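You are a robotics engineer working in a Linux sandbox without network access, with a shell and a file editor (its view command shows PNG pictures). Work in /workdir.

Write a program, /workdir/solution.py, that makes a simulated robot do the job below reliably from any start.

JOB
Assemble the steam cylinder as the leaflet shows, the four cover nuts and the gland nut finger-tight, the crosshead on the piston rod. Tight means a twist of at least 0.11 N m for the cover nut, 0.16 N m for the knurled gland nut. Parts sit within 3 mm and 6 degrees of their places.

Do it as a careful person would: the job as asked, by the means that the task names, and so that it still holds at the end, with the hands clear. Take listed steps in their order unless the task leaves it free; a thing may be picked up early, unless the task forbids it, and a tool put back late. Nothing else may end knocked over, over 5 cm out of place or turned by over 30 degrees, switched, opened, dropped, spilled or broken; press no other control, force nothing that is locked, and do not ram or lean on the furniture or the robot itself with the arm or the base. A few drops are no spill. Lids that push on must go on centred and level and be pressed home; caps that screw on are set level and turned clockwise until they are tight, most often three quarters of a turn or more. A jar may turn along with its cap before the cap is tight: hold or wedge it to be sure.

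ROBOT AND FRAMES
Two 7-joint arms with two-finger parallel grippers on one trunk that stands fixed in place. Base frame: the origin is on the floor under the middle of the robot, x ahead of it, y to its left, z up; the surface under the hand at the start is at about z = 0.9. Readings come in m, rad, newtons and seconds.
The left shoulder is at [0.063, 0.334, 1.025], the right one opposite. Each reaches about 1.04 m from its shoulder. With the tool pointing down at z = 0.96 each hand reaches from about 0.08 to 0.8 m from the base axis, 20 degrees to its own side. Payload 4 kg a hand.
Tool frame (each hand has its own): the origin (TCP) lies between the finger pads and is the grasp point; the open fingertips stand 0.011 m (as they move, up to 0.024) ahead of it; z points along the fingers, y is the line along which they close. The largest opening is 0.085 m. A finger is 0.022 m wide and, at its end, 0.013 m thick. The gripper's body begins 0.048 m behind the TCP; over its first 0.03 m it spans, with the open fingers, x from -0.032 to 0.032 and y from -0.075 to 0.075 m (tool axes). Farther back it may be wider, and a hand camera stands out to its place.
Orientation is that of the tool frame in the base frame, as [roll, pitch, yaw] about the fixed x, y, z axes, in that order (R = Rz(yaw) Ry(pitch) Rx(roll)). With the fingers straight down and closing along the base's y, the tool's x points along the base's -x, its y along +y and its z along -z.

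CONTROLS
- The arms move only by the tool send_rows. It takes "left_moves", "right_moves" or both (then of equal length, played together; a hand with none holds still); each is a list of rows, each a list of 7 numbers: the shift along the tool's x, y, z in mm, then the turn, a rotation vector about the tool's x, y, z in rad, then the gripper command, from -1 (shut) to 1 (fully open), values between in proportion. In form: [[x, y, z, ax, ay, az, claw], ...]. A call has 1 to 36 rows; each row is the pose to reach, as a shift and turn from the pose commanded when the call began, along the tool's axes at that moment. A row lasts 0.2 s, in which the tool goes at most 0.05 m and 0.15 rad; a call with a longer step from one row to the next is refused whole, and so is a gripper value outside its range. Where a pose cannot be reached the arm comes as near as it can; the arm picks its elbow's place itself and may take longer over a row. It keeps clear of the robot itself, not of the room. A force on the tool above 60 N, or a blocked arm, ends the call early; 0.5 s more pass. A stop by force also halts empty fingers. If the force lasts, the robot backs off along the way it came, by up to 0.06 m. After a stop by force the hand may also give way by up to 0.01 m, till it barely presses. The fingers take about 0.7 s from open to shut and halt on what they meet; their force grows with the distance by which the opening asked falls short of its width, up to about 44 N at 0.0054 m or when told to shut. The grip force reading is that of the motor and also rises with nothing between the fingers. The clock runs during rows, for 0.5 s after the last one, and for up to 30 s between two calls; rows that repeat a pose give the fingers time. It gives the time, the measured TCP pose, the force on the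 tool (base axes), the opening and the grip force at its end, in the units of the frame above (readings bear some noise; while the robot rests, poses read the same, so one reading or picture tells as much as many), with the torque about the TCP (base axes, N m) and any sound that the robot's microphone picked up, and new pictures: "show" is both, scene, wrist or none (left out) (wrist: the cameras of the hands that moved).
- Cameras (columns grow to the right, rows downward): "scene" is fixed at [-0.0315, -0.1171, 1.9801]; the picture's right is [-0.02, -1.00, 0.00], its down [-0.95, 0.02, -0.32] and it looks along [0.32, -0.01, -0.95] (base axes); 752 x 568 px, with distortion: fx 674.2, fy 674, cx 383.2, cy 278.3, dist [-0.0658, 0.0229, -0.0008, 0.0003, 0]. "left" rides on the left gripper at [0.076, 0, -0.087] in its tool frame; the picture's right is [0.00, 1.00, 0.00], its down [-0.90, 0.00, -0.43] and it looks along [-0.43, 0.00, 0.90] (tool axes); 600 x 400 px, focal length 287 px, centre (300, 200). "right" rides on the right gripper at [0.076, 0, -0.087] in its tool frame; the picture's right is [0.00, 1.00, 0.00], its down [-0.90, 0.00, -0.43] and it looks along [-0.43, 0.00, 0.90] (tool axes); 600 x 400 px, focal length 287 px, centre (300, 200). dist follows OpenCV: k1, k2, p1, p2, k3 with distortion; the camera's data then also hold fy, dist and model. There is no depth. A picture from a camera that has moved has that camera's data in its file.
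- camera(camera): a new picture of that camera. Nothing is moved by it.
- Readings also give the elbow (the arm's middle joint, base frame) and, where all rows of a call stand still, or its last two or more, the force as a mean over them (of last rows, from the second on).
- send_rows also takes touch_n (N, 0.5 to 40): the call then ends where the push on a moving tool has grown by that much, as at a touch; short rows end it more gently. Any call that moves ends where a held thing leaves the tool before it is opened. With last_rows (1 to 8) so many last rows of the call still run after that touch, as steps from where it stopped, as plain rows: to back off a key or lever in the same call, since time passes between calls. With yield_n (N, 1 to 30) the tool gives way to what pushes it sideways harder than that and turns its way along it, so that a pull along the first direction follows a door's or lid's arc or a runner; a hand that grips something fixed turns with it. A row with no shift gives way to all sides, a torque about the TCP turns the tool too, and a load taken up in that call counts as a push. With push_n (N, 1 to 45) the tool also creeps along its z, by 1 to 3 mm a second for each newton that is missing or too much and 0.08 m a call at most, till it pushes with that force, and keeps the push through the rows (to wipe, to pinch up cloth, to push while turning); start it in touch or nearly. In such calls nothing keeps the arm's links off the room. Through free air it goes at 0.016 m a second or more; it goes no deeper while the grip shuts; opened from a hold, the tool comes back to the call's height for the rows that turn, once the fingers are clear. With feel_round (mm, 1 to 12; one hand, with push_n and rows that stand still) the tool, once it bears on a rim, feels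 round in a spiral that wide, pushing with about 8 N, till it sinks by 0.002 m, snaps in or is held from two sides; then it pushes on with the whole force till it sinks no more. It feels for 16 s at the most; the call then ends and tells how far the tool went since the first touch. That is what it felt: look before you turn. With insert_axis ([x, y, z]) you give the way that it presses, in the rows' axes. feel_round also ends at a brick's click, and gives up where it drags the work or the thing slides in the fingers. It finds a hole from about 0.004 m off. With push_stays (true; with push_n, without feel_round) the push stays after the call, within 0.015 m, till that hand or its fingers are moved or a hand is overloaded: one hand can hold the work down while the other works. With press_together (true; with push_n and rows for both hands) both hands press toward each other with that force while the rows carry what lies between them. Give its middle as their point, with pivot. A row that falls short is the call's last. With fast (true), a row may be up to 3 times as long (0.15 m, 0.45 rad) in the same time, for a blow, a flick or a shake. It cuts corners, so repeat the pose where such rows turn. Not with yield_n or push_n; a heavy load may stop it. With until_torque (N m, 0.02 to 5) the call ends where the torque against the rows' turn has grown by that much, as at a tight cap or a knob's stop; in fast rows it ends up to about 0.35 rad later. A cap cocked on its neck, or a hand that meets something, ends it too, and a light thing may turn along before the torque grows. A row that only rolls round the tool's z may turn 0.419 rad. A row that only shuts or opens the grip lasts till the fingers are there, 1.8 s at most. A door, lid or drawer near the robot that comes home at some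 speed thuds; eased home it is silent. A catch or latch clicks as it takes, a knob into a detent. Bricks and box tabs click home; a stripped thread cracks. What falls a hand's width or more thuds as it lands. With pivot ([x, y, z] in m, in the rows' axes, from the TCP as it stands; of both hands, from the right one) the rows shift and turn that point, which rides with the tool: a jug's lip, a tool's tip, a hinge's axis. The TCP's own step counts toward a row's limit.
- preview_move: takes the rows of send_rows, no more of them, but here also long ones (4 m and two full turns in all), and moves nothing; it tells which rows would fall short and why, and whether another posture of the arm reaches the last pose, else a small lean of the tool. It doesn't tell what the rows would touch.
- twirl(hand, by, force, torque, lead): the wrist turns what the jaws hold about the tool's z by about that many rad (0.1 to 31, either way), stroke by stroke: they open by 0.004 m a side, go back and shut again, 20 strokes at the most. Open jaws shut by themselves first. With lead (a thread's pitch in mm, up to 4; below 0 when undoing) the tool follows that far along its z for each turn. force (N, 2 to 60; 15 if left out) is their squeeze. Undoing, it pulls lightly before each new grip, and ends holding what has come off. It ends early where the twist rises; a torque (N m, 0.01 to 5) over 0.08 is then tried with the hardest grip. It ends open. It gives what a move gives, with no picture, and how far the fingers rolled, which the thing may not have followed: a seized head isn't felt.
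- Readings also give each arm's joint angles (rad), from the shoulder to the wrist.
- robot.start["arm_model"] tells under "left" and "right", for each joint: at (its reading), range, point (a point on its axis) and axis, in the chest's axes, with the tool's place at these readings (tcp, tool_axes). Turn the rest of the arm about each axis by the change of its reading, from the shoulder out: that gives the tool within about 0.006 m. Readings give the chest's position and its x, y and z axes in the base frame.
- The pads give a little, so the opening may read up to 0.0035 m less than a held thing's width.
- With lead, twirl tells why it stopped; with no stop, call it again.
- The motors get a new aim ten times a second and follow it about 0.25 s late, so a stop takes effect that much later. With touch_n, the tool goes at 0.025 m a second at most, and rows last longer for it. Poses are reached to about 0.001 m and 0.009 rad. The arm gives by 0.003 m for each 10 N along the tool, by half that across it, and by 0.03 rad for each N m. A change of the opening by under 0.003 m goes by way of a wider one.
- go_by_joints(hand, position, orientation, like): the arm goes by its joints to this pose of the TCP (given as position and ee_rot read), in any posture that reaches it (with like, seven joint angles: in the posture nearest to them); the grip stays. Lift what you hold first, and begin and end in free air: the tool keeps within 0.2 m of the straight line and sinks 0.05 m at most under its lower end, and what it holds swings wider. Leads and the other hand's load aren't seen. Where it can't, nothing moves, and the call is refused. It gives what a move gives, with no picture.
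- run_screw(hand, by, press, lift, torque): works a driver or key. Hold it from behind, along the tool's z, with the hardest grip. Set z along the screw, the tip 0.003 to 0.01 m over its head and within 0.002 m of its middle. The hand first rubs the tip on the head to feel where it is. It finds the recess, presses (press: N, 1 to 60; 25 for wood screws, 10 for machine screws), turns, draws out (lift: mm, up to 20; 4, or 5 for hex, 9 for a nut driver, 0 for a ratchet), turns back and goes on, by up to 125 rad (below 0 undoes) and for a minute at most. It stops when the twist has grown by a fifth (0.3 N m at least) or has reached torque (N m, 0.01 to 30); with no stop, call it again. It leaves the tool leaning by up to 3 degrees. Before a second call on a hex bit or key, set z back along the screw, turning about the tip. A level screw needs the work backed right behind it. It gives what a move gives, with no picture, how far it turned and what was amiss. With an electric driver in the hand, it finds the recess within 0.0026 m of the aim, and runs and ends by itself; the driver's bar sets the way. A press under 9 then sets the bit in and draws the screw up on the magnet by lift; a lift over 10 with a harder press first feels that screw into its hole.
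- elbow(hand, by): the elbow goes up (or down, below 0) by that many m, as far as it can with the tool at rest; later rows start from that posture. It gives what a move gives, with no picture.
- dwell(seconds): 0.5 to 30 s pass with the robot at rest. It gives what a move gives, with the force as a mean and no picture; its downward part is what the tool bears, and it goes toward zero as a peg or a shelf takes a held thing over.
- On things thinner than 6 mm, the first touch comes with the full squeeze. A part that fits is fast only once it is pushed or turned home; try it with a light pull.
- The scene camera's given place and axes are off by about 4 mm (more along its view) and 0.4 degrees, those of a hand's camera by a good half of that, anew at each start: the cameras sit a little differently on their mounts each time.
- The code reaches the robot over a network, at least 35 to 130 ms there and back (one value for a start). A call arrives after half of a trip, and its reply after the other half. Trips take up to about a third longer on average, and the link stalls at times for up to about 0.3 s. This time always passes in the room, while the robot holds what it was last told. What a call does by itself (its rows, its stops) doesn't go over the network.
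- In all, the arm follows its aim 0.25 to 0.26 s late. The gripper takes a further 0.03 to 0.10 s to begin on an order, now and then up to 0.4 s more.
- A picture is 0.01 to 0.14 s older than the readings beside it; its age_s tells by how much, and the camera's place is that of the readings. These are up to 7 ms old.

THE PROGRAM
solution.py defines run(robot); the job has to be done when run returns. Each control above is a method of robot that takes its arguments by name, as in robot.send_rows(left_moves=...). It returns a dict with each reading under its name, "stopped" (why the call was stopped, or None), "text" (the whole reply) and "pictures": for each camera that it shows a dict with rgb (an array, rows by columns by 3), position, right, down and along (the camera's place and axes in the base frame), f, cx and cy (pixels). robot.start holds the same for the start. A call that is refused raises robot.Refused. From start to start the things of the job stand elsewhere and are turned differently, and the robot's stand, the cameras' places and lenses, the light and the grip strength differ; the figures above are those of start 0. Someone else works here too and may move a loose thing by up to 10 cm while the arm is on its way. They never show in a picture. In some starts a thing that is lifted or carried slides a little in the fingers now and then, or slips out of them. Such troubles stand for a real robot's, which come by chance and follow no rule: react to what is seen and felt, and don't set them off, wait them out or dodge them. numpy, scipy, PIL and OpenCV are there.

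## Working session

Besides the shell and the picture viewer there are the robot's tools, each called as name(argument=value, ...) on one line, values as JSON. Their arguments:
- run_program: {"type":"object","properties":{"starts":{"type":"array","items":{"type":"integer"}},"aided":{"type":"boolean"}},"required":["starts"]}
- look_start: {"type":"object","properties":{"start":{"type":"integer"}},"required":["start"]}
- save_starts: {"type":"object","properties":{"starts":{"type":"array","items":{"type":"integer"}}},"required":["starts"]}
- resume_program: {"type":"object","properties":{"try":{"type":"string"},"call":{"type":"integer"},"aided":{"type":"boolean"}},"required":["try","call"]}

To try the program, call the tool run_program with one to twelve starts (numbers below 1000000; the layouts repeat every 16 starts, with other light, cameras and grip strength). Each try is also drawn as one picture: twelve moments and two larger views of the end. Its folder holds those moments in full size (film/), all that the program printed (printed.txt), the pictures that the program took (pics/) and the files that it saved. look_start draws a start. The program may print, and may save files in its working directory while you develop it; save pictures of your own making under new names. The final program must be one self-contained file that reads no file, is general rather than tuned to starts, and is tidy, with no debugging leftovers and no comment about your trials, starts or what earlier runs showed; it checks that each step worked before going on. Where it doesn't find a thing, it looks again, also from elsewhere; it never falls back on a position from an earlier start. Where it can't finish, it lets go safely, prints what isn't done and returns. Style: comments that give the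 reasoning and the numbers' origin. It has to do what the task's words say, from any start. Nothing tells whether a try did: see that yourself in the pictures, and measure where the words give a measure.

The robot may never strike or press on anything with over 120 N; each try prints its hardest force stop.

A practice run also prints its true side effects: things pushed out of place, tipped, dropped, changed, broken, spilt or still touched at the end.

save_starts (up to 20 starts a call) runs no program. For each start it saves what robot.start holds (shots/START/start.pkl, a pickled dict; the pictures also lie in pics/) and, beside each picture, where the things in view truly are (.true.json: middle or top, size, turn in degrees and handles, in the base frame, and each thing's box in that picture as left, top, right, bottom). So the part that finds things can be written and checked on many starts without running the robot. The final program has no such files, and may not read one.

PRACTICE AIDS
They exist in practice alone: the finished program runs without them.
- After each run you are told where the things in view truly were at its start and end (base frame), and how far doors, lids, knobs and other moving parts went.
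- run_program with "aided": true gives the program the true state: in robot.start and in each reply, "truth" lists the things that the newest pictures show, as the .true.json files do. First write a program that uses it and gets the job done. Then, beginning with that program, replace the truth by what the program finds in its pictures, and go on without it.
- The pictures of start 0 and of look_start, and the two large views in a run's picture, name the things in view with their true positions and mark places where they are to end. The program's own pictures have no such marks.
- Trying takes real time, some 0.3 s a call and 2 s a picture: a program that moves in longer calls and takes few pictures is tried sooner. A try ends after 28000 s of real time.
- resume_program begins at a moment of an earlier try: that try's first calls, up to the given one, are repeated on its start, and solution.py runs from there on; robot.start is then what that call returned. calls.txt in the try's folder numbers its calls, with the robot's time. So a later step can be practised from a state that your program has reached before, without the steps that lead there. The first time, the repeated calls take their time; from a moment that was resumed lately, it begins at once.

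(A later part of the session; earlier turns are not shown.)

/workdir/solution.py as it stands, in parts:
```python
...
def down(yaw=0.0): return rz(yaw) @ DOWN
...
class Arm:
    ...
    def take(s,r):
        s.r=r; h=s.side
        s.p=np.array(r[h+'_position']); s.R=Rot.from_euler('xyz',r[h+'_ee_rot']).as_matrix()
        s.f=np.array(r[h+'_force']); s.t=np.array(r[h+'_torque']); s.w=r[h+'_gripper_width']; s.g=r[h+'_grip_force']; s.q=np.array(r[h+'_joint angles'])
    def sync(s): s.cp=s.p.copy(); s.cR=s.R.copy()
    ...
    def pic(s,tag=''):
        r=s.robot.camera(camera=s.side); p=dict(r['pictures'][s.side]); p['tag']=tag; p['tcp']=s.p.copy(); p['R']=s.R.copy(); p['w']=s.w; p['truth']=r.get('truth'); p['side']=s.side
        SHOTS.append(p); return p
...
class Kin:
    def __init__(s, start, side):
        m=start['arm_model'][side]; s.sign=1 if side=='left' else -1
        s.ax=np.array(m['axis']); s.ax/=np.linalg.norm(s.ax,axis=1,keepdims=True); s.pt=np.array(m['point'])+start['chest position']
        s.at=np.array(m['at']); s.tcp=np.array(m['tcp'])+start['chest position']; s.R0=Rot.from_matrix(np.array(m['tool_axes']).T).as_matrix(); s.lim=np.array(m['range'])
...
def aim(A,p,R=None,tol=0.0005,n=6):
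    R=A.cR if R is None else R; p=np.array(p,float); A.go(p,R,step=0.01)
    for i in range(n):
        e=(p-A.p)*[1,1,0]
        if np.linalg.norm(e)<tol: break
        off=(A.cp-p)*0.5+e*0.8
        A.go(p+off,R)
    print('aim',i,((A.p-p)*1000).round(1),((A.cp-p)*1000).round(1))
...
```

```bash
mkdir -p /workdir/src && cd /workdir && cat > src/a_head.py <<'EOF'
"""Assemble the steam cylinder in the order of its leaflet.

Gasket, piston, back cover, four cover nuts, neck bush, two packing rings, gland nut, crosshead.

Everything is found with the hand cameras, by fitting the edges of a model of each thing to the
pictures. The left hand does the fitting; the right hand passes it what lies beyond its reach.
Units are m, rad, N and N m, save in the models, which are written in mm. A pose is a 4 x 4 matrix.
"""
import itertools

import cv2
import numpy as np
from scipy.optimize import least_squares
from scipy.spatial.transform import Rotation

MM = 0.001
DEG = np.pi / 180
X, Y, Z = np.eye(3)
FINGERS_DOWN = np.diag([-1.0, 1.0, -1.0])
NOMINAL_BENCH = 0.9     # from the brief; the cameras' calibration measures it anew


class Trouble(Exception):
    """A step did not work out; the message says what was seen or felt."""


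# ---------------------------------------------------------------------------------- geometry

def turn(vector):
    return cv2.Rodrigues(np.asarray(vector, float))[0]


def turn_between(before, after):
    """The rotation vector, in the axes of `before`, that takes one pose to the other."""
    return Rotation.from_matrix(before[:3, :3].T @ after[:3, :3]).as_rotvec()


def pose(position=(0, 0, 0), rotation=np.eye(3)):
    matrix = np.eye(4)
    matrix[:3, :3], matrix[:3, 3] = rotation, position
    return matrix


def spun(angle):
    return pose(rotation=turn(angle * Z))


def shifted(frame, shift):
    return pose(frame[:3, 3] + shift, frame[:3, :3])


def carried(frame, points):
    return points @ frame[:3, :3].T + frame[:3, 3]


def within(frame, points):
    return (points - frame[:3, 3]) @ frame[:3, :3]


def length(vectors):
    return np.linalg.norm(vectors, axis=-1)


def unit(vectors):
    return vectors / np.maximum(length(vectors), 1e-12)[..., None]


def heading(angle):
    return np.stack([np.cos(angle), np.sin(angle), np.zeros_like(angle)], -1)


def wrapped(angle, period=2 * np.pi):
    return (angle + period / 2) % period - period / 2


def yaw_of(frame):
    return np.arctan2(frame[1, 0], frame[0, 0])


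def lean_of(frame):
    """The angle between a frame's z and straight up."""
    return np.arccos(np.clip(frame[2, 2], -1, 1))


def pointed(frame, direction):
    """The frame, turned by the shortest way until its z lies along `direction`."""
    axis = np.cross(frame[:3, 2], direction)
    angle = np.arctan2(length(axis), frame[:3, 2] @ direction)
    return pose(frame[:3, 3], turn(unit(axis) * angle) @ frame[:3, :3])


def lattice(xs, ys, zs):
    return np.stack(np.meshgrid(xs, ys, zs, indexing="ij"), -1).reshape(-1, 3)


def spread(half, step):
    """Evenly spaced values from -half to half, at most `step` apart."""
    return np.linspace(-half, half, int(np.ceil(2 * half / step - 1e-6)) + 1)


EOF
cat > src/b_shapes.py <<'EOF'
# ------------------------------------------------------------------------------------ models

class Piece:
    """A box, a round bar or a hexagon bar along its own z. Sizes are given in mm."""

    def __init__(self, kind, half, centre, rotation=np.eye(3), seen=True):
        self.kind, self.seen = kind, seen   # unseen: an obstacle, but its edges are not fitted
        self.half = np.array(half) * MM
        self.frame = pose(np.array(centre) * MM, rotation)
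        self.edges = [self._placed(*edge) for edge in self._edges()] if seen else []

    def distance(self, points):
        """Distance to the surface, below zero inside."""
        x, y, z = np.moveaxis(np.abs(within(self.frame, points)), -1, 0)
        if self.kind == "box":
            across = self._joined(x - self.half[0], y - self.half[1])
        elif self.kind == "round":
            across = np.sqrt(x * x + y * y) - self.half[0]
        else:
            across = np.maximum(x, 0.5 * x + 0.866 * y) - self.half[0]
        return self._joined(across, z - self.half[2])

    @staticmethod
    def _joined(a, b):
        outside = np.sqrt(np.maximum(a, 0) ** 2 + np.maximum(b, 0) ** 2)
        return outside + np.minimum(np.maximum(a, b), 0)

    def _placed(self, points, tangents):
        return carried(self.frame, points), tangents @ self.frame[:3, :3].T

    @staticmethod
    def _line(a, b):
        count = int(np.clip(length(b - a) / (3 * MM), 1, 12))
        along = (np.arange(count)[:, None] + 0.5) / count
        return a + (b - a) * along, np.tile(unit(b - a), (count, 1))

    def _edges(self):
        hx, hy, hz = self.half
        if self.kind == "round":
            count = int(np.clip(hx / MM * 2.5, 16, 56))
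            angles = np.arange(count) * 2 * np.pi / count
            return [(hx * heading(angles) + z * Z, heading(angles + np.pi / 2)) for z in (-hz, hz)]
        if self.kind == "box":
            corners = np.array([[hx, hy, 0], [-hx, hy, 0], [-hx, -hy, 0], [hx, -hy, 0]])
        else:
            corners = hx / 0.866 * heading(np.arange(30, 390, 60) * DEG)
        rims = [self._line(a + z * Z, b + z * Z)
                for a, b in zip(corners, np.roll(corners, 1, 0)) for z in (-hz, hz)]
        return rims + [self._line(a - hz * Z, a + hz * Z) for a in corners]

    def flanks(self, eye):
        """The two lines along a round bar at which it ends, seen from `eye`."""
        eye = within(self.frame, eye)
        radius, _, hz = self.half
        if self.kind != "round" or not self.seen or hz < 2 * MM or length(eye[:2]) <= radius:
            return []
        angles = np.arctan2(eye[1], eye[0]) + np.array([-1, 1]) * np.arccos(radius / length(eye[:2]))
        return [self._placed(*self._line(a - hz * Z, a + hz * Z)) for a in radius * heading(angles)]


def bar(radius, bottom, top, at=(0, 0), kind="round", seen=True):
    return Piece(kind, (radius, radius, (top - bottom) / 2), (*at[:2], (top + bottom) / 2), seen=seen)


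def block(xs, ys, zs, seen=True):
    spans = np.array([xs, ys, zs], float)
    return Piece("box", np.abs(spans[:, 1] - spans[:, 0]) / 2, spans.mean(1), seen=seen)


class Shape:
    """Solid pieces less holes. The origin is the middle of the underside, z is up."""

    # Steps along a line of sight, close at first so as not to skip the 2 mm gasket.
    SIGHT = np.r_[0.8, 1.6, 3, 5, 7.5, 10, 14, 19, 25, 32, 40:150:10] * MM

    def __init__(self, solids, holes=()):
        self.solids, self.holes = solids, holes
        corners = np.vstack([carried(piece.frame, lattice(*[(-h, h) for h in piece.half]))
                             for piece in solids])
        self.height = corners[:, 2].max()
        self.middle = (corners.min(0) + corners.max(0)) / 2
        self.reach = length(corners - self.middle).max()
        self._outlines = {}

    def distance(self, points):
        solid = np.min([piece.distance(points) for piece in self.solids], 0)
        # A hole is made 0.5 mm wider, so that it leaves no skin where it ends flush with a face.
        return np.max([solid] + [0.5 * MM - hole.distance(points) for hole in self.holes], 0)

    def outline(self, eye):
        """Points on the edges that can be seen from `eye`, and the edges' directions there."""
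        edges = [edge for piece in self.solids for edge in piece.edges + piece.flanks(eye)]
        edges += [edge for hole in self.holes for edge in hole.edges]
        points, tangents = (np.vstack(column) for column in zip(*edges))
        steps = self.SIGHT[self.SIGHT < 2 * self.reach]
        sight = points + unit(eye - points) * steps[:, None, None]
        clear = self.distance(sight).min(0) > -0.25 * MM
        return points[clear], tangents[clear]

    def rough_outline(self, eye):
        """The outline from about that direction, thinned out and remembered, for searching."""
        key = tuple(np.round(unit(eye - self.middle) * 7).astype(int))
        if key not in self._outlines:
            points, tangents = self.outline(self.middle + 0.3 * unit(np.array(key, float)))
            keep = np.linspace(0, len(points) - 1, min(len(points), 64)).astype(int)
            self._outlines[key] = points[keep], tangents[keep]
        return self._outlines[key]


# All sizes were measured on the things themselves, in calibrated pictures and with the fingers.
STUDS = 50 * heading(np.array([45, 135, 225, 315]) * DEG)      # mm from the cylinder's axis
SHEET_SLOPE = np.arcsin(265 / 297)                              # an A3 sheet, 265 mm high
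CYLINDER = Shape(
    [bar(62, 88, 100), block((-75, 75), (-75, 75), (0, 10)), block((-74, -68), (-35, 35), (22, 85)),
     bar(43, 10, 88, seen=False), bar(62, 10, 22, seen=False),
     block((-68, -30), (-30, 30), (26, 81), seen=False)]
    + [bar(4.6, 100, 127, stud) for stud in STUDS]
    + [Piece("box", (24, 9, 9), (*corner * 78, 19), turn(45 * DEG * Z), seen=False)    # two clamps
       for corner in heading(np.array([45, 225]) * DEG)[:, :2]]
    + [bar(9, 10, 37, corner * 73, seen=False) for corner in heading(np.array([45, 225]) * DEG)],
    [bar(30.2, 22, 98), bar(32.2, 98, 100)])
LEAFLET = Shape(
    [Piece("box", (148.5, 210, 1), (67.5, 0, 132), turn(-SHEET_SLOPE * Y)),
     Piece("box", (140, 205, 9), (78, 0, 128), turn(-SHEET_SLOPE * Y), seen=False),
     block((135, 195), (-205, 205), (0, 250), seen=False)])     # the prop behind the sheet
BOARD = Shape([block((-55, 55), (-110, 110), (0, 8))]
              + [bar(5, 8, 12, peg) for peg in lattice((-27, 27), (-80, -27, 27, 80), 0)])
GASKET = Shape([bar(62, 0, 2)], [bar(31.3, 0, 2)] + [bar(5.8, 0, 2, stud) for stud in STUDS])
PISTON = Shape([bar(30, 0, 24), bar(7, 24, 139), bar(5, 139, 145, seen=False)])
COVER = Shape([bar(62, 3, 15), bar(17, 15, 45), bar(29, 0, 3, seen=False)],
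              [bar(12.4, 19, 45)] + [bar(5.8, 3, 15, stud) for stud in STUDS])
NUT = Shape([bar(8.5, 0, 8, kind="hexagon")], [bar(5, 0, 8)])
BUSH = Shape([bar(12, 0, 9)], [bar(7.3, 0, 9)])
RING = Shape([bar(12, 0, 8)], [bar(7.3, 0, 8)])
GLAND = Shape([bar(22.5, 0, 15.5)], [bar(7.6, 12, 15.5), bar(17.2, 0, 12)])
CROSSHEAD = Shape(
    [bar(11, 0, 18), block((-18, 18), (-11, 11), (18, 52)),
     block((18, 22), (-13, 13), (16, 54)), block((-22, -18), (-13, 13), (16, 54))],
    [bar(7.2, 0, 16), Piece("round", (4, 4, 11), (0, 0, 35), turn(90 * DEG * X))])


def fingertip(opening):
    """How far the fingertips stand ahead of the TCP: they swing on links 57 mm long, from 24.4 mm
    at an opening of 11 mm back to 11 mm when open (measured by touching the bench)."""
    return (24.4 - 57.15 + np.sqrt(57.15 ** 2 - (opening / MM / 2 - 5.5) ** 2)) * MM


def hand_pieces(opening):
    """The gripper, wrist and cameras in the tool frame, each with the room to be left round it."""
    half, tip = opening / MM / 2, fingertip(opening) / MM
    pieces = [(block((-32, 32), (-30, 30), (-100, -48)), 5), (bar(39, -340, -98), 10),
              (block((-53, -28), (-20, 20), (-119, -80)), 6),
              (block((60, 99), (-16, 16), (-114, -80)), 6),
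              (block((30, 83), (-46, 46), (-171, -126)), 8)]
    for side in (-1, 1):
        link = np.array([0, side * (half + 8), tip - 45]), np.array([0, side * 13, -77])
        slant = pointed(pose(), unit(link[0] - link[1]))[:3, :3]
        pieces += [(block((-11, 11), (side * half, side * (half + 13)), (tip - 40, tip)), 0),
                   (block((-14, 14), (side * (half + 2), side * (half + 32)), (tip - 58, tip - 40)), 2),
                   (Piece("box", (20, 6, 34), np.mean(link, 0), slant), 3),
                   (block((-14, 14), (side * 56, side * 76), (-92, -33)), 5)]
    return [(piece, room * MM) for piece, room in pieces]


def skin(piece, step):
    """Points spread over the surface of a piece."""
    points = lattice(*[spread(h, step) for h in piece.half])
    points = points[(np.abs(points) > piece.half - 1e-9).any(1)]
    if piece.kind != "box":
        points[:, :2] *= (piece.half[0] / np.maximum(length(points[:, :2]), piece.half[0]))[:, None]
    return carried(piece.frame, points)


def hand_points(opening):
    """Points on the hand as rows of x, y, z and the room to leave; closest on the fingers."""
    clouds = [(skin(piece, 6 * MM + 2.5 * room), room) for piece, room in hand_pieces(opening)]
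    return np.vstack([np.c_[points, np.full(len(points), room)] for points, room in clouds])


class Thing:
    """Something on the bench, and where it was last seen."""

    def __init__(self, shape, frame, score=1.0):
        self.shape, self.frame, self.score = shape, frame, score

    @property
    def middle(self):
        return carried(self.frame, self.shape.middle)

    def distance(self, points):
        return self.shape.distance(within(self.frame, points))


class Bench:
    """The bench top and the things known to stand on it."""

    def __init__(self):
        self.height = NOMINAL_BENCH
        self.things = []

    def distance(self, points, but=(), near=0.03):
        """Distance from each point to the nearest thing; exact up to `near`."""
        gaps = points[..., 2] - self.height
        for thing in self.things:
            if thing not in but:
                close = length(points - thing.middle) < thing.shape.reach + near
                if close.any():
                    gaps[close] = np.minimum(gaps[close], thing.distance(points[close]))
        return gaps

    def clearance(self, frames, cloud, but=()):
        """For each pose of the tool, the least room round a cloud of points that rides with it."""
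        frames = np.asarray(frames)
        points = cloud[:, :3] @ frames[:, :3, :3].transpose(0, 2, 1) + frames[:, None, :3, 3]
        return (self.distance(points, but) - cloud[:, 3]).min(1)

    def hides(self, points, eye, but=()):
        """Whether something stands between each point and the eye."""
        steps = np.arange(0.015, 0.3, 0.008)[:, None, None]
        return self.distance(points + unit(eye - points) * steps, but, near=0).min(0) < 0


EOF
cat > src/d_arm.py <<'EOF'
# --------------------------------------------------------------------------------------- arms

CAMERA_PLACE = np.array([0.076, 0, -0.087])     # in the tool frame, from the brief
CAMERA_SLANT = np.arcsin(0.43)                  # between its view and the fingers
WIDE_OPEN = 0.085


class Arm:
    """One arm with its gripper and camera. `aim` is the commanded pose, `tool` the measured one."""

    def __init__(self, robot, side, bench):
        self.robot, self.side, self.bench = robot, side, bench
        self.sign = 1 if side == "left" else -1     # the right arm's joints 1, 5, 7 count backwards
        model = robot.start["arm_model"][side]
        chest = np.array(robot.start["chest position"])
        base, shoulder, _, elbow, _, wrist, _ = np.array(model["point"]) + chest
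        self.shoulder = np.r_[base[:2], shoulder[2]]
        self.upper, self.fore = length(elbow - shoulder), length(wrist - elbow)
        self.hand = length(model["tcp"] + chest - wrist)
        self.limits = np.array(model["range"])[:, 1]
        self.lens = Lens()
        self.load = np.empty((0, 4))                # points on what is held, as in hand_points
        self._read(robot.start)
        self.aim, self.opening = self.tool, WIDE_OPEN

    def _read(self, reply):
        def own(name):
            return np.array(reply[f"{self.side}_{name}"])
        self.tool = pose(own("position"), Rotation.from_euler("xyz", own("ee_rot")).as_matrix())
        self.force, self.torque = own("force"), own("torque")
        self.width, self.angles, self.elbow = float(own("gripper_width")), own("joint angles"), own("elbow")
        self.stopped = reply["stopped"]

    def joints(self, frames):
        """Joint angles for tool poses with the elbow straight up, and whether each is in reach.
        With the elbow up, no link but the hand comes down among the things on the bench."""
        frames = np.asarray(frames)
        wrist = frames[..., :3, 3] - self.hand * frames[..., :3, 2] - self.shoulder
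        span, bearing = length(wrist), np.arctan2(wrist[..., 1], wrist[..., 0])
        bend = np.arccos(np.clip((span ** 2 - self.upper ** 2 - self.fore ** 2)
                                 / (2 * self.upper * self.fore), -1, 1))
        lift = np.arccos(wrist[..., 2] / span) - np.arctan2(self.fore * np.sin(bend),
                                                            self.upper + self.fore * np.cos(bend))
        forearm = Rotation.from_euler("ZY", np.stack([bearing, lift + bend], -1)).as_matrix()
        rest = np.swapaxes(forearm, -1, -2) @ frames[..., :3, :3]
        twist = np.arctan2(rest[..., 1, 2], rest[..., 0, 2])
        nod = np.arccos(np.clip(rest[..., 2, 2], -1, 1))
        roll = np.arctan2(-rest[..., 2, 1], rest[..., 2, 0])
        # Margins to the joints' stops, to the stretched arm and to the straight wrist: near any
        # of them the arm swings its elbow out to keep up.
        fine = ((bend > 0.4) & (bend < self.limits[3] - 0.08) & (np.abs(twist) < 1.5) & (nod > 0.3)
                & (nod < self.limits[5] - 0.04) & (np.abs(roll) < self.limits[6] - 0.2))
        return np.stack([-self.sign * bearing, lift, 0 * lift, bend, self.sign * twist, nod,
                         self.sign * roll], -1), fine

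    def reaches(self, frames):
        return self.joints(frames)[1]

    def roll_of(self, frames):
        """The last joint's angle, counted about the tool's z."""
        return self.sign * self.joints(frames)[0][..., 6]

    def with_roll(self, frame, roll):
        return frame @ spun(roll - self.roll_of(frame))

    # ---- plain moves

    def _send(self, rows, **options):
        claw = np.clip(2 * self.opening / WIDE_OPEN - 1, -1, 1)
        rows = [[*map(float, row), float(claw)] for row in rows]
        self._read(self.robot.send_rows(**{f"{self.side}_moves": rows}, **options))

    def follow(self, frames, **options):
        """Pass through the poses, one per row. Tells whether the last one was come to."""
        for first in range(0, len(frames), 36):
            part, start = frames[first:first + 36], self.aim
            self._send([np.r_[within(start, frame[:3, 3]) / MM, turn_between(start, frame)]
                        for frame in part], **options)
            self.aim = part[-1]
            if self.stopped:
                self.aim = self.tool
                if "row's line" in self.stopped:    # after a touch the aim stays on the path
                    way = unit(part[-1][:3, 3] - start[:3, 3])
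                    self.aim = shifted(start, way * (way @ (self.tool - start)[:3, 3]))
                return False
        return True

    def line(self, goal, step=0.03, **options):
        """Go straight to a pose, `step` per row."""
        shift, twist = (goal - self.aim)[:3, 3], turn_between(self.aim, goal)
        count = max(1, int(np.ceil(max(length(shift) / step, length(twist) / 0.14))))
        return self.follow([shifted(self.aim, shift * part) @ pose(rotation=turn(twist * part))
                            for part in np.arange(1, count + 1) / count], **options)

    def shift(self, vector, **options):
        return self.line(shifted(self.aim, vector), **options)

    def grip(self, opening):
        self.opening = opening
        self._send([np.zeros(6)])
        if self.stopped:
            self.aim = self.tool

    def roll(self, angle, sink=0.0, **options):
        """Turn about the fingers' axis, sinking along it; such rows may turn 0.419 rad each."""
        count = int(np.ceil(abs(angle) / 0.41))
        self._send([np.array([0, 0, sink / MM, 0, 0, angle]) * (row + 1) / count
                    for row in range(count)], **options)
        self.aim = self.tool if self.stopped else self.aim @ pose(sink * Z, turn(angle * Z))
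        return not self.stopped

    def look(self):
        reply = self.robot.camera(camera=self.side)
        self._read(reply)
        return View(reply["pictures"][self.side], self.lens, self.tool, self.width)

    # ---- planned moves

    def cloud(self):
        return np.vstack([hand_points(max(self.opening, self.width)), self.load])

    def _leg(self, start, end):
        """Rows along a straight line, with the last joint turning evenly, never through its stop."""
        rolls = self.roll_of([start, end])
        shift = (end - start)[:3, 3]
        swing = length(end[:3, 2] - start[:3, 2]) + abs(rolls[1] - rolls[0])
        count = max(1, int(np.ceil(max(length(shift) / 0.04, swing / 0.13))))
        while True:
            frames = [self.with_roll(pointed(shifted(start, shift * part),
                                             unit(start[:3, 2] + (end - start)[:3, 2] * part)),
                                     rolls[0] + (rolls[1] - rolls[0]) * part)
                      for part in np.arange(1, count) / count] + [end]
            if max(length(turn_between(a, b)) for a, b in zip([start] + frames, frames)) < 0.147:
                return frames
            count += 1 + count // 8

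    def _raised(self, frame, height, inward):
        """A pose with the fingers down above `frame`, drawn in toward the shoulder till in reach."""
        roll = np.clip(self.roll_of(frame), -2.8, 2.8)
        place = frame[:3, 3] - frame[:3, 2] * np.clip(height - frame[2, 3], 0, 0.1)
        place[2] = max(place[2], height)
        towards = unit((self.shoulder - place) * (1, 1, 0))
        options = [self.with_roll(pose(place + towards * pull, FINGERS_DOWN), roll)
                   for pull in inward + np.arange(0, 0.2, 0.02)]
        return options[np.argmax(self.reaches(options))]

    def route(self, goal, but=()):
        """The lowest way to the goal that stays in reach and clear of all things, or None."""
        cloud = self.cloud()
        room = min(0.008, self.bench.clearance([self.aim, goal], cloud, but).min() - MM)
        ways = [[]] if length((goal - self.aim)[:2, 3]) < 0.08 or self._high([self.aim, goal]) else []
        # The tallest loose thing, the piston, is 145 mm high: cross the bench above that.
        lowest = self.bench.height + 0.16 + cloud[:, 2].max()
        for rise, inward in itertools.product((0, 0.04, 0.08, 0.13), (0, 0.08)):
            ways.append([self._raised(end, lowest + rise, inward) for end in (self.aim, goal)])
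        for corners in ways:
            corners = [self.aim] + corners + [goal]
            frames = [frame for a, b in zip(corners, corners[1:]) if not np.allclose(a, b, atol=1e-4)
                      for frame in self._leg(a, b)] or [goal]
            halves = [shifted(b, (a - b)[:3, 3] / 2) for a, b in zip([self.aim] + frames, frames)]
            if (self.reaches(frames[-1:] + frames[1:]).all()
                    and self.bench.clearance(frames + halves, cloud, but).min() >= room):
                return frames
        return None

    def _high(self, frames):
        return all(frame[2, 3] > self.bench.height + 0.155 + self.cloud()[:, 2].max() for frame in frames)

    def travel(self, goal, but=()):
        """Go to the goal by a clear route and come to rest; False if there is no such route."""
        frames = self.route(goal, but)
        if frames is None:
            return False
        if not self.follow(frames + [goal]):
            raise Trouble(f"the {self.side} arm was stopped on its way: {self.stopped}")
        self.raise_elbow()
        return True

    def raise_elbow(self):
        """The elbow drifts as the arm follows rows; bring it back up when it has gone far."""
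        angles = self.joints(self.aim)[0]
        elbow = self.shoulder + self.upper * (np.sin(angles[1]) * heading(-self.sign * angles[0])
                                              + np.cos(angles[1]) * Z)
        drifted = length(self.elbow - elbow) > 0.09 or abs(self.angles[6] - angles[6]) > 0.5
        if drifted and self._high([self.aim]):
            self._read(self.robot.go_by_joints(
                hand=self.side, position=self.aim[:3, 3].tolist(), like=angles.tolist(),
                orientation=Rotation.from_matrix(self.aim[:3, :3]).as_euler("xyz").tolist()))

    def viewpoints(self, target, azimuth, distance, slant=CAMERA_SLANT):
        """Tool poses in reach that show the target, the nearest first to the view asked for:
        from `distance`, facing `azimuth`, at `slant` from straight down."""
        options = []
        for swing, tip, back in itertools.product(np.arange(-60, 61, 20) * DEG,
                                                  np.array([0, -12, 12]) * DEG, (0, 0.04, -0.04, 0.08)):
            rotation = turn((azimuth + swing) * Z) @ turn((CAMERA_SLANT - slant - tip) * Y) @ FINGERS_DOWN
            # The target is put 6 degrees above the picture's middle, well clear of the fingers.
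            sight = turn((6 * DEG - CAMERA_SLANT) * Y) @ Z * (distance + back)
            options.append((abs(swing) + 2 * abs(tip) + 6 * abs(back),
                            pose(target - rotation @ (CAMERA_PLACE + sight), rotation)))
        frames = np.array([frame for _, frame in sorted(options, key=lambda option: option[0])])
        return frames[self.reaches(frames)]

    def look_at(self, target, azimuth, distance, slant=CAMERA_SLANT, lowest=0.0):
        """A picture of the target from about the view asked for, or None if there is none to be had."""
        for frame in self.viewpoints(target, azimuth, distance, slant):
            if (frame[2, 3] > lowest and self.bench.clearance([frame], self.cloud())[0] > 0.012
                    and self.travel(frame)):
                return self.look()
        return None

    def resting_pose(self):
        """High and close to its own shoulder, where the other arm never goes."""
        return pose(self.shoulder + (0.2, self.sign * 0.1, 0.19), FINGERS_DOWN)


EOF
cat > src/c_view.py <<'EOF'
class Lens:
    pass
class View:
    def __init__(self, picture, lens, tool, opening):
        self.picture, self.tool, self.opening = picture, tool, opening
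EOF
cat > dev/collect.py <<'EOF'
import pickle, time
SH={'piston with rod':PISTON,'copper gasket':GASKET,'back cover':COVER,'neck bush':BUSH,'packing ring':RING,'crosshead':CROSSHEAD,'cover nut':NUT,'knurled gland nut':GLAND}
def run(robot):
    t0=time.time(); bench=Bench(); L,R=Arm(robot,'left',bench),Arm(robot,'right',bench); S=[]; TR={}
    cam=robot.camera
    class Rb:
        start=robot.start; Refused=robot.Refused
        def __getattr__(s,n):
            def f(**k):
                r=getattr(robot,n)(**k); s.last=r
                if n=='go_by_joints': print('JOINTS',k['hand'],r['time'])
                for t in r.get('truth') or []: TR[(t['name'],tuple(t['centre']))]=t
                return r
            return f
    rb=Rb(); L.robot=R.robot=rb
    for t in robot.start['truth']: TR[(t['name'],tuple(t['centre']))]=t
    def keep(A,v,tag):
        if v is None: print('no view',tag); return
        S.append(dict(v.picture,tool=v.tool,w=v.opening,side=A.side,tag=tag,time=rb.last['time'],q=A.angles))
    for A in (L,R):
        S.append(dict(robot.start['pictures'][A.side],tool=A.tool,w=A.width,side=A.side,tag='start',time=0))
    for A in (R,L):
        p=A.aim[:3,3]; d=unit((A.shoulder-p)*(1,1,0))
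        A.shift(d*0.03+Z*max(0,1.2-p[2]))
        goal=pose([0.27,-0.40 if A is R else 0.20,1.22],turn((-0.65 if A is R else 0.0)*Z)@FINGERS_DOWN)
        A.line(pose([0.3,A.aim[1,3]*0.8,1.22],A.aim[:3,:3]))
        A.line(goal); A.raise_elbow(); A.line(goal); keep(A,A.look(),'first')
    lf=[t for t in TR.values() if t['name']=='cylinder leaflet'][0]
    C=np.round((np.array([lf['centre'][0]-0.096,lf['centre'][1]+0.36,0.9])-[0.006,0.03,0])/0.05)*0.05+[0.006,0.03,0]
    bench.things+=[Thing(CYLINDER,pose(C)),Thing(LEAFLET,pose([lf['centre'][0]-0.0965,lf['centre'][1],0.9]))]
    for dx,dy,az,d,sl in [(-.08,-.08,0,.32,25),(-.05,.22,45,.32,25),(.12,.25,90,.30,5),(0,0,90,.32,25),(.03,0,180,.32,25),(.14,-.02,250,.32,15),(0,0,270,.33,35),(-.1,-.15,290,.30,25)]:
        keep(L,L.look_at(C+[dx,dy,0],az*DEG,d,sl*DEG,lowest=1.08),f'tour {dx} {dy} {az}')
    print('left tour',rb.last['time'],time.time()-t0)
    for t in TR.values():
        if t['name'] in SH: bench.things.append(Thing(SH[t['name']],pose(np.array(t['centre'])-SH[t['name']].middle)))
    done=set()
    def close(A,cond):
        n=0
        for k,t in sorted(TR.items(),key=lambda kt:kt[1]['centre'][1]):
            if t['name'] in SH and k not in done and cond(t):
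                c=np.array(t['centre']); done.add(k)
                special=t['tilt']>0 or length((c-C)[:2])<0.11 or t['name']=='crosshead'
                rel=c-C; az=np.arctan2(-rel[1],-rel[0]) if length(rel[:2])<0.15 else A.sign*1.0
                for a in ([az-0.6,az+0.6] if special else [az]):
                    keep(A,A.look_at(c,a,0.19 if SH[t['name']].reach<0.05 else 0.24,lowest=0.97),'close '+t['name']+' '+str(t['centre']))
    close(L,lambda t:t['centre'][1]>C[1]-0.2)
    print('left close',rb.last['time'],time.time()-t0)
    print(L.travel(L.with_roll(L.resting_pose(),np.clip(L.roll_of(L.aim),-2.5,2.5))))
    for dx,dy,az,d,sl in [(-.1,-.25,0,.30,25),(-.1,-.48,-45,.30,25),(-.1,-.42,-90,.30,5),(-.1,-.4,-180,.30,15),(-.1,-.3,-270,.32,35)]:
        keep(R,R.look_at(C+[dx,dy,0],az*DEG,d,sl*DEG,lowest=1.08),f'tour {dx} {dy} {az}')
    close(R,lambda t:True)
    print('end',rb.last['time'],time.time()-t0,time.process_time())
    pickle.dump(S,open('shots.pkl','wb')); pickle.dump((C,list(TR.values())),open('truth.pkl','wb'))
EOF
cat src/a_head.py src/b_shapes.py src/c_view.py src/d_arm.py dev/collect.py > solution.py
cat > dev/fake.py <<'EOF'
# kinematic stand-in for quick checks of the planning code
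import pickle,json,numpy as np,sys,time
from scipy.spatial.transform import Rotation as Rot
class Fake:
    class Refused(Exception): pass
    def __init__(s,n):
        s.start=pickle.load(open(f'/workdir/shots/{n}/start.pkl','rb')); s.r=dict(s.start)
        s.start['truth']=[t for c in ('scene','left','right') for t in json.load(open(f'/workdir/shots/{n}/pics/000_{c}.true.json'))['things']]
    def send_rows(s,**k):
        for h in ('left','right'):
            if h+'_moves' in k:
                rows=np.array(k[h+'_moves']); R=Rot.from_euler('xyz',s.r[h+'_ee_rot']); prev=np.zeros(7); assert len(rows)<=36
                for row in rows:
                    a=(Rot.from_rotvec(prev[3:6]).inv()*Rot.from_rotvec(row[3:6])).as_rotvec()
                    assert np.linalg.norm(row[:3]-prev[:3])<=50.01 and (np.linalg.norm(a)<=0.15 or (abs(a[:2]).max()<1e-9 and abs(a[2])<0.419)),(row,prev); prev=row
                s.r[h+'_position']=s.r[h+'_position']+R.apply(row[:3]/1000); s.r[h+'_ee_rot']=(R*Rot.from_rotvec(row[3:6])).as_euler('xyz'); s.r[h+'_gripper_width']=(row[6]+1)*0.0425
                s.r['time']+=0.2*len(rows)+0.5
        return dict(s.r)
    def go_by_joints(s,**k): return dict(s.r)
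    def camera(s,camera): return dict(s.r)
if __name__=='__main__':
    import os; os.chdir('/tmp'); g={}; exec(open('/workdir/solution.py').read(),g)
    for n in map(int,sys.argv[1:]): print('--',n); g['run'](Fake(n))
EOF
python3 dev/fake.py 0 3 9 11 15 | grep -v JOINTS
```

```text
-- 0
left tour 28.400000000000002 1.5110986232757568
left close 63.7 3.8371055126190186
True
end 100.5 5.977795839309692 7.155377259
-- 3
left tour 27.800000000000004 1.332047700881958
left close 52.0 3.601048469543457
True
end 82.70000000000002 5.282480239868164 12.403054991
-- 9
left tour 29.8 1.3683488368988037
left close 77.60000000000001 3.8032734394073486
True
end 109.20000000000003 5.506902456283569 17.894099727
-- 11
left tour 28.800000000000008 1.0807664394378662
left close 79.6 5.735780477523804
True
end 117.8 7.588103532791138 25.400034594
-- 15
left tour 27.799999999999997 1.012558937072754
left close 55.199999999999996 3.632956027984619
True
end 85.0 5.208986282348633 30.593895145
```

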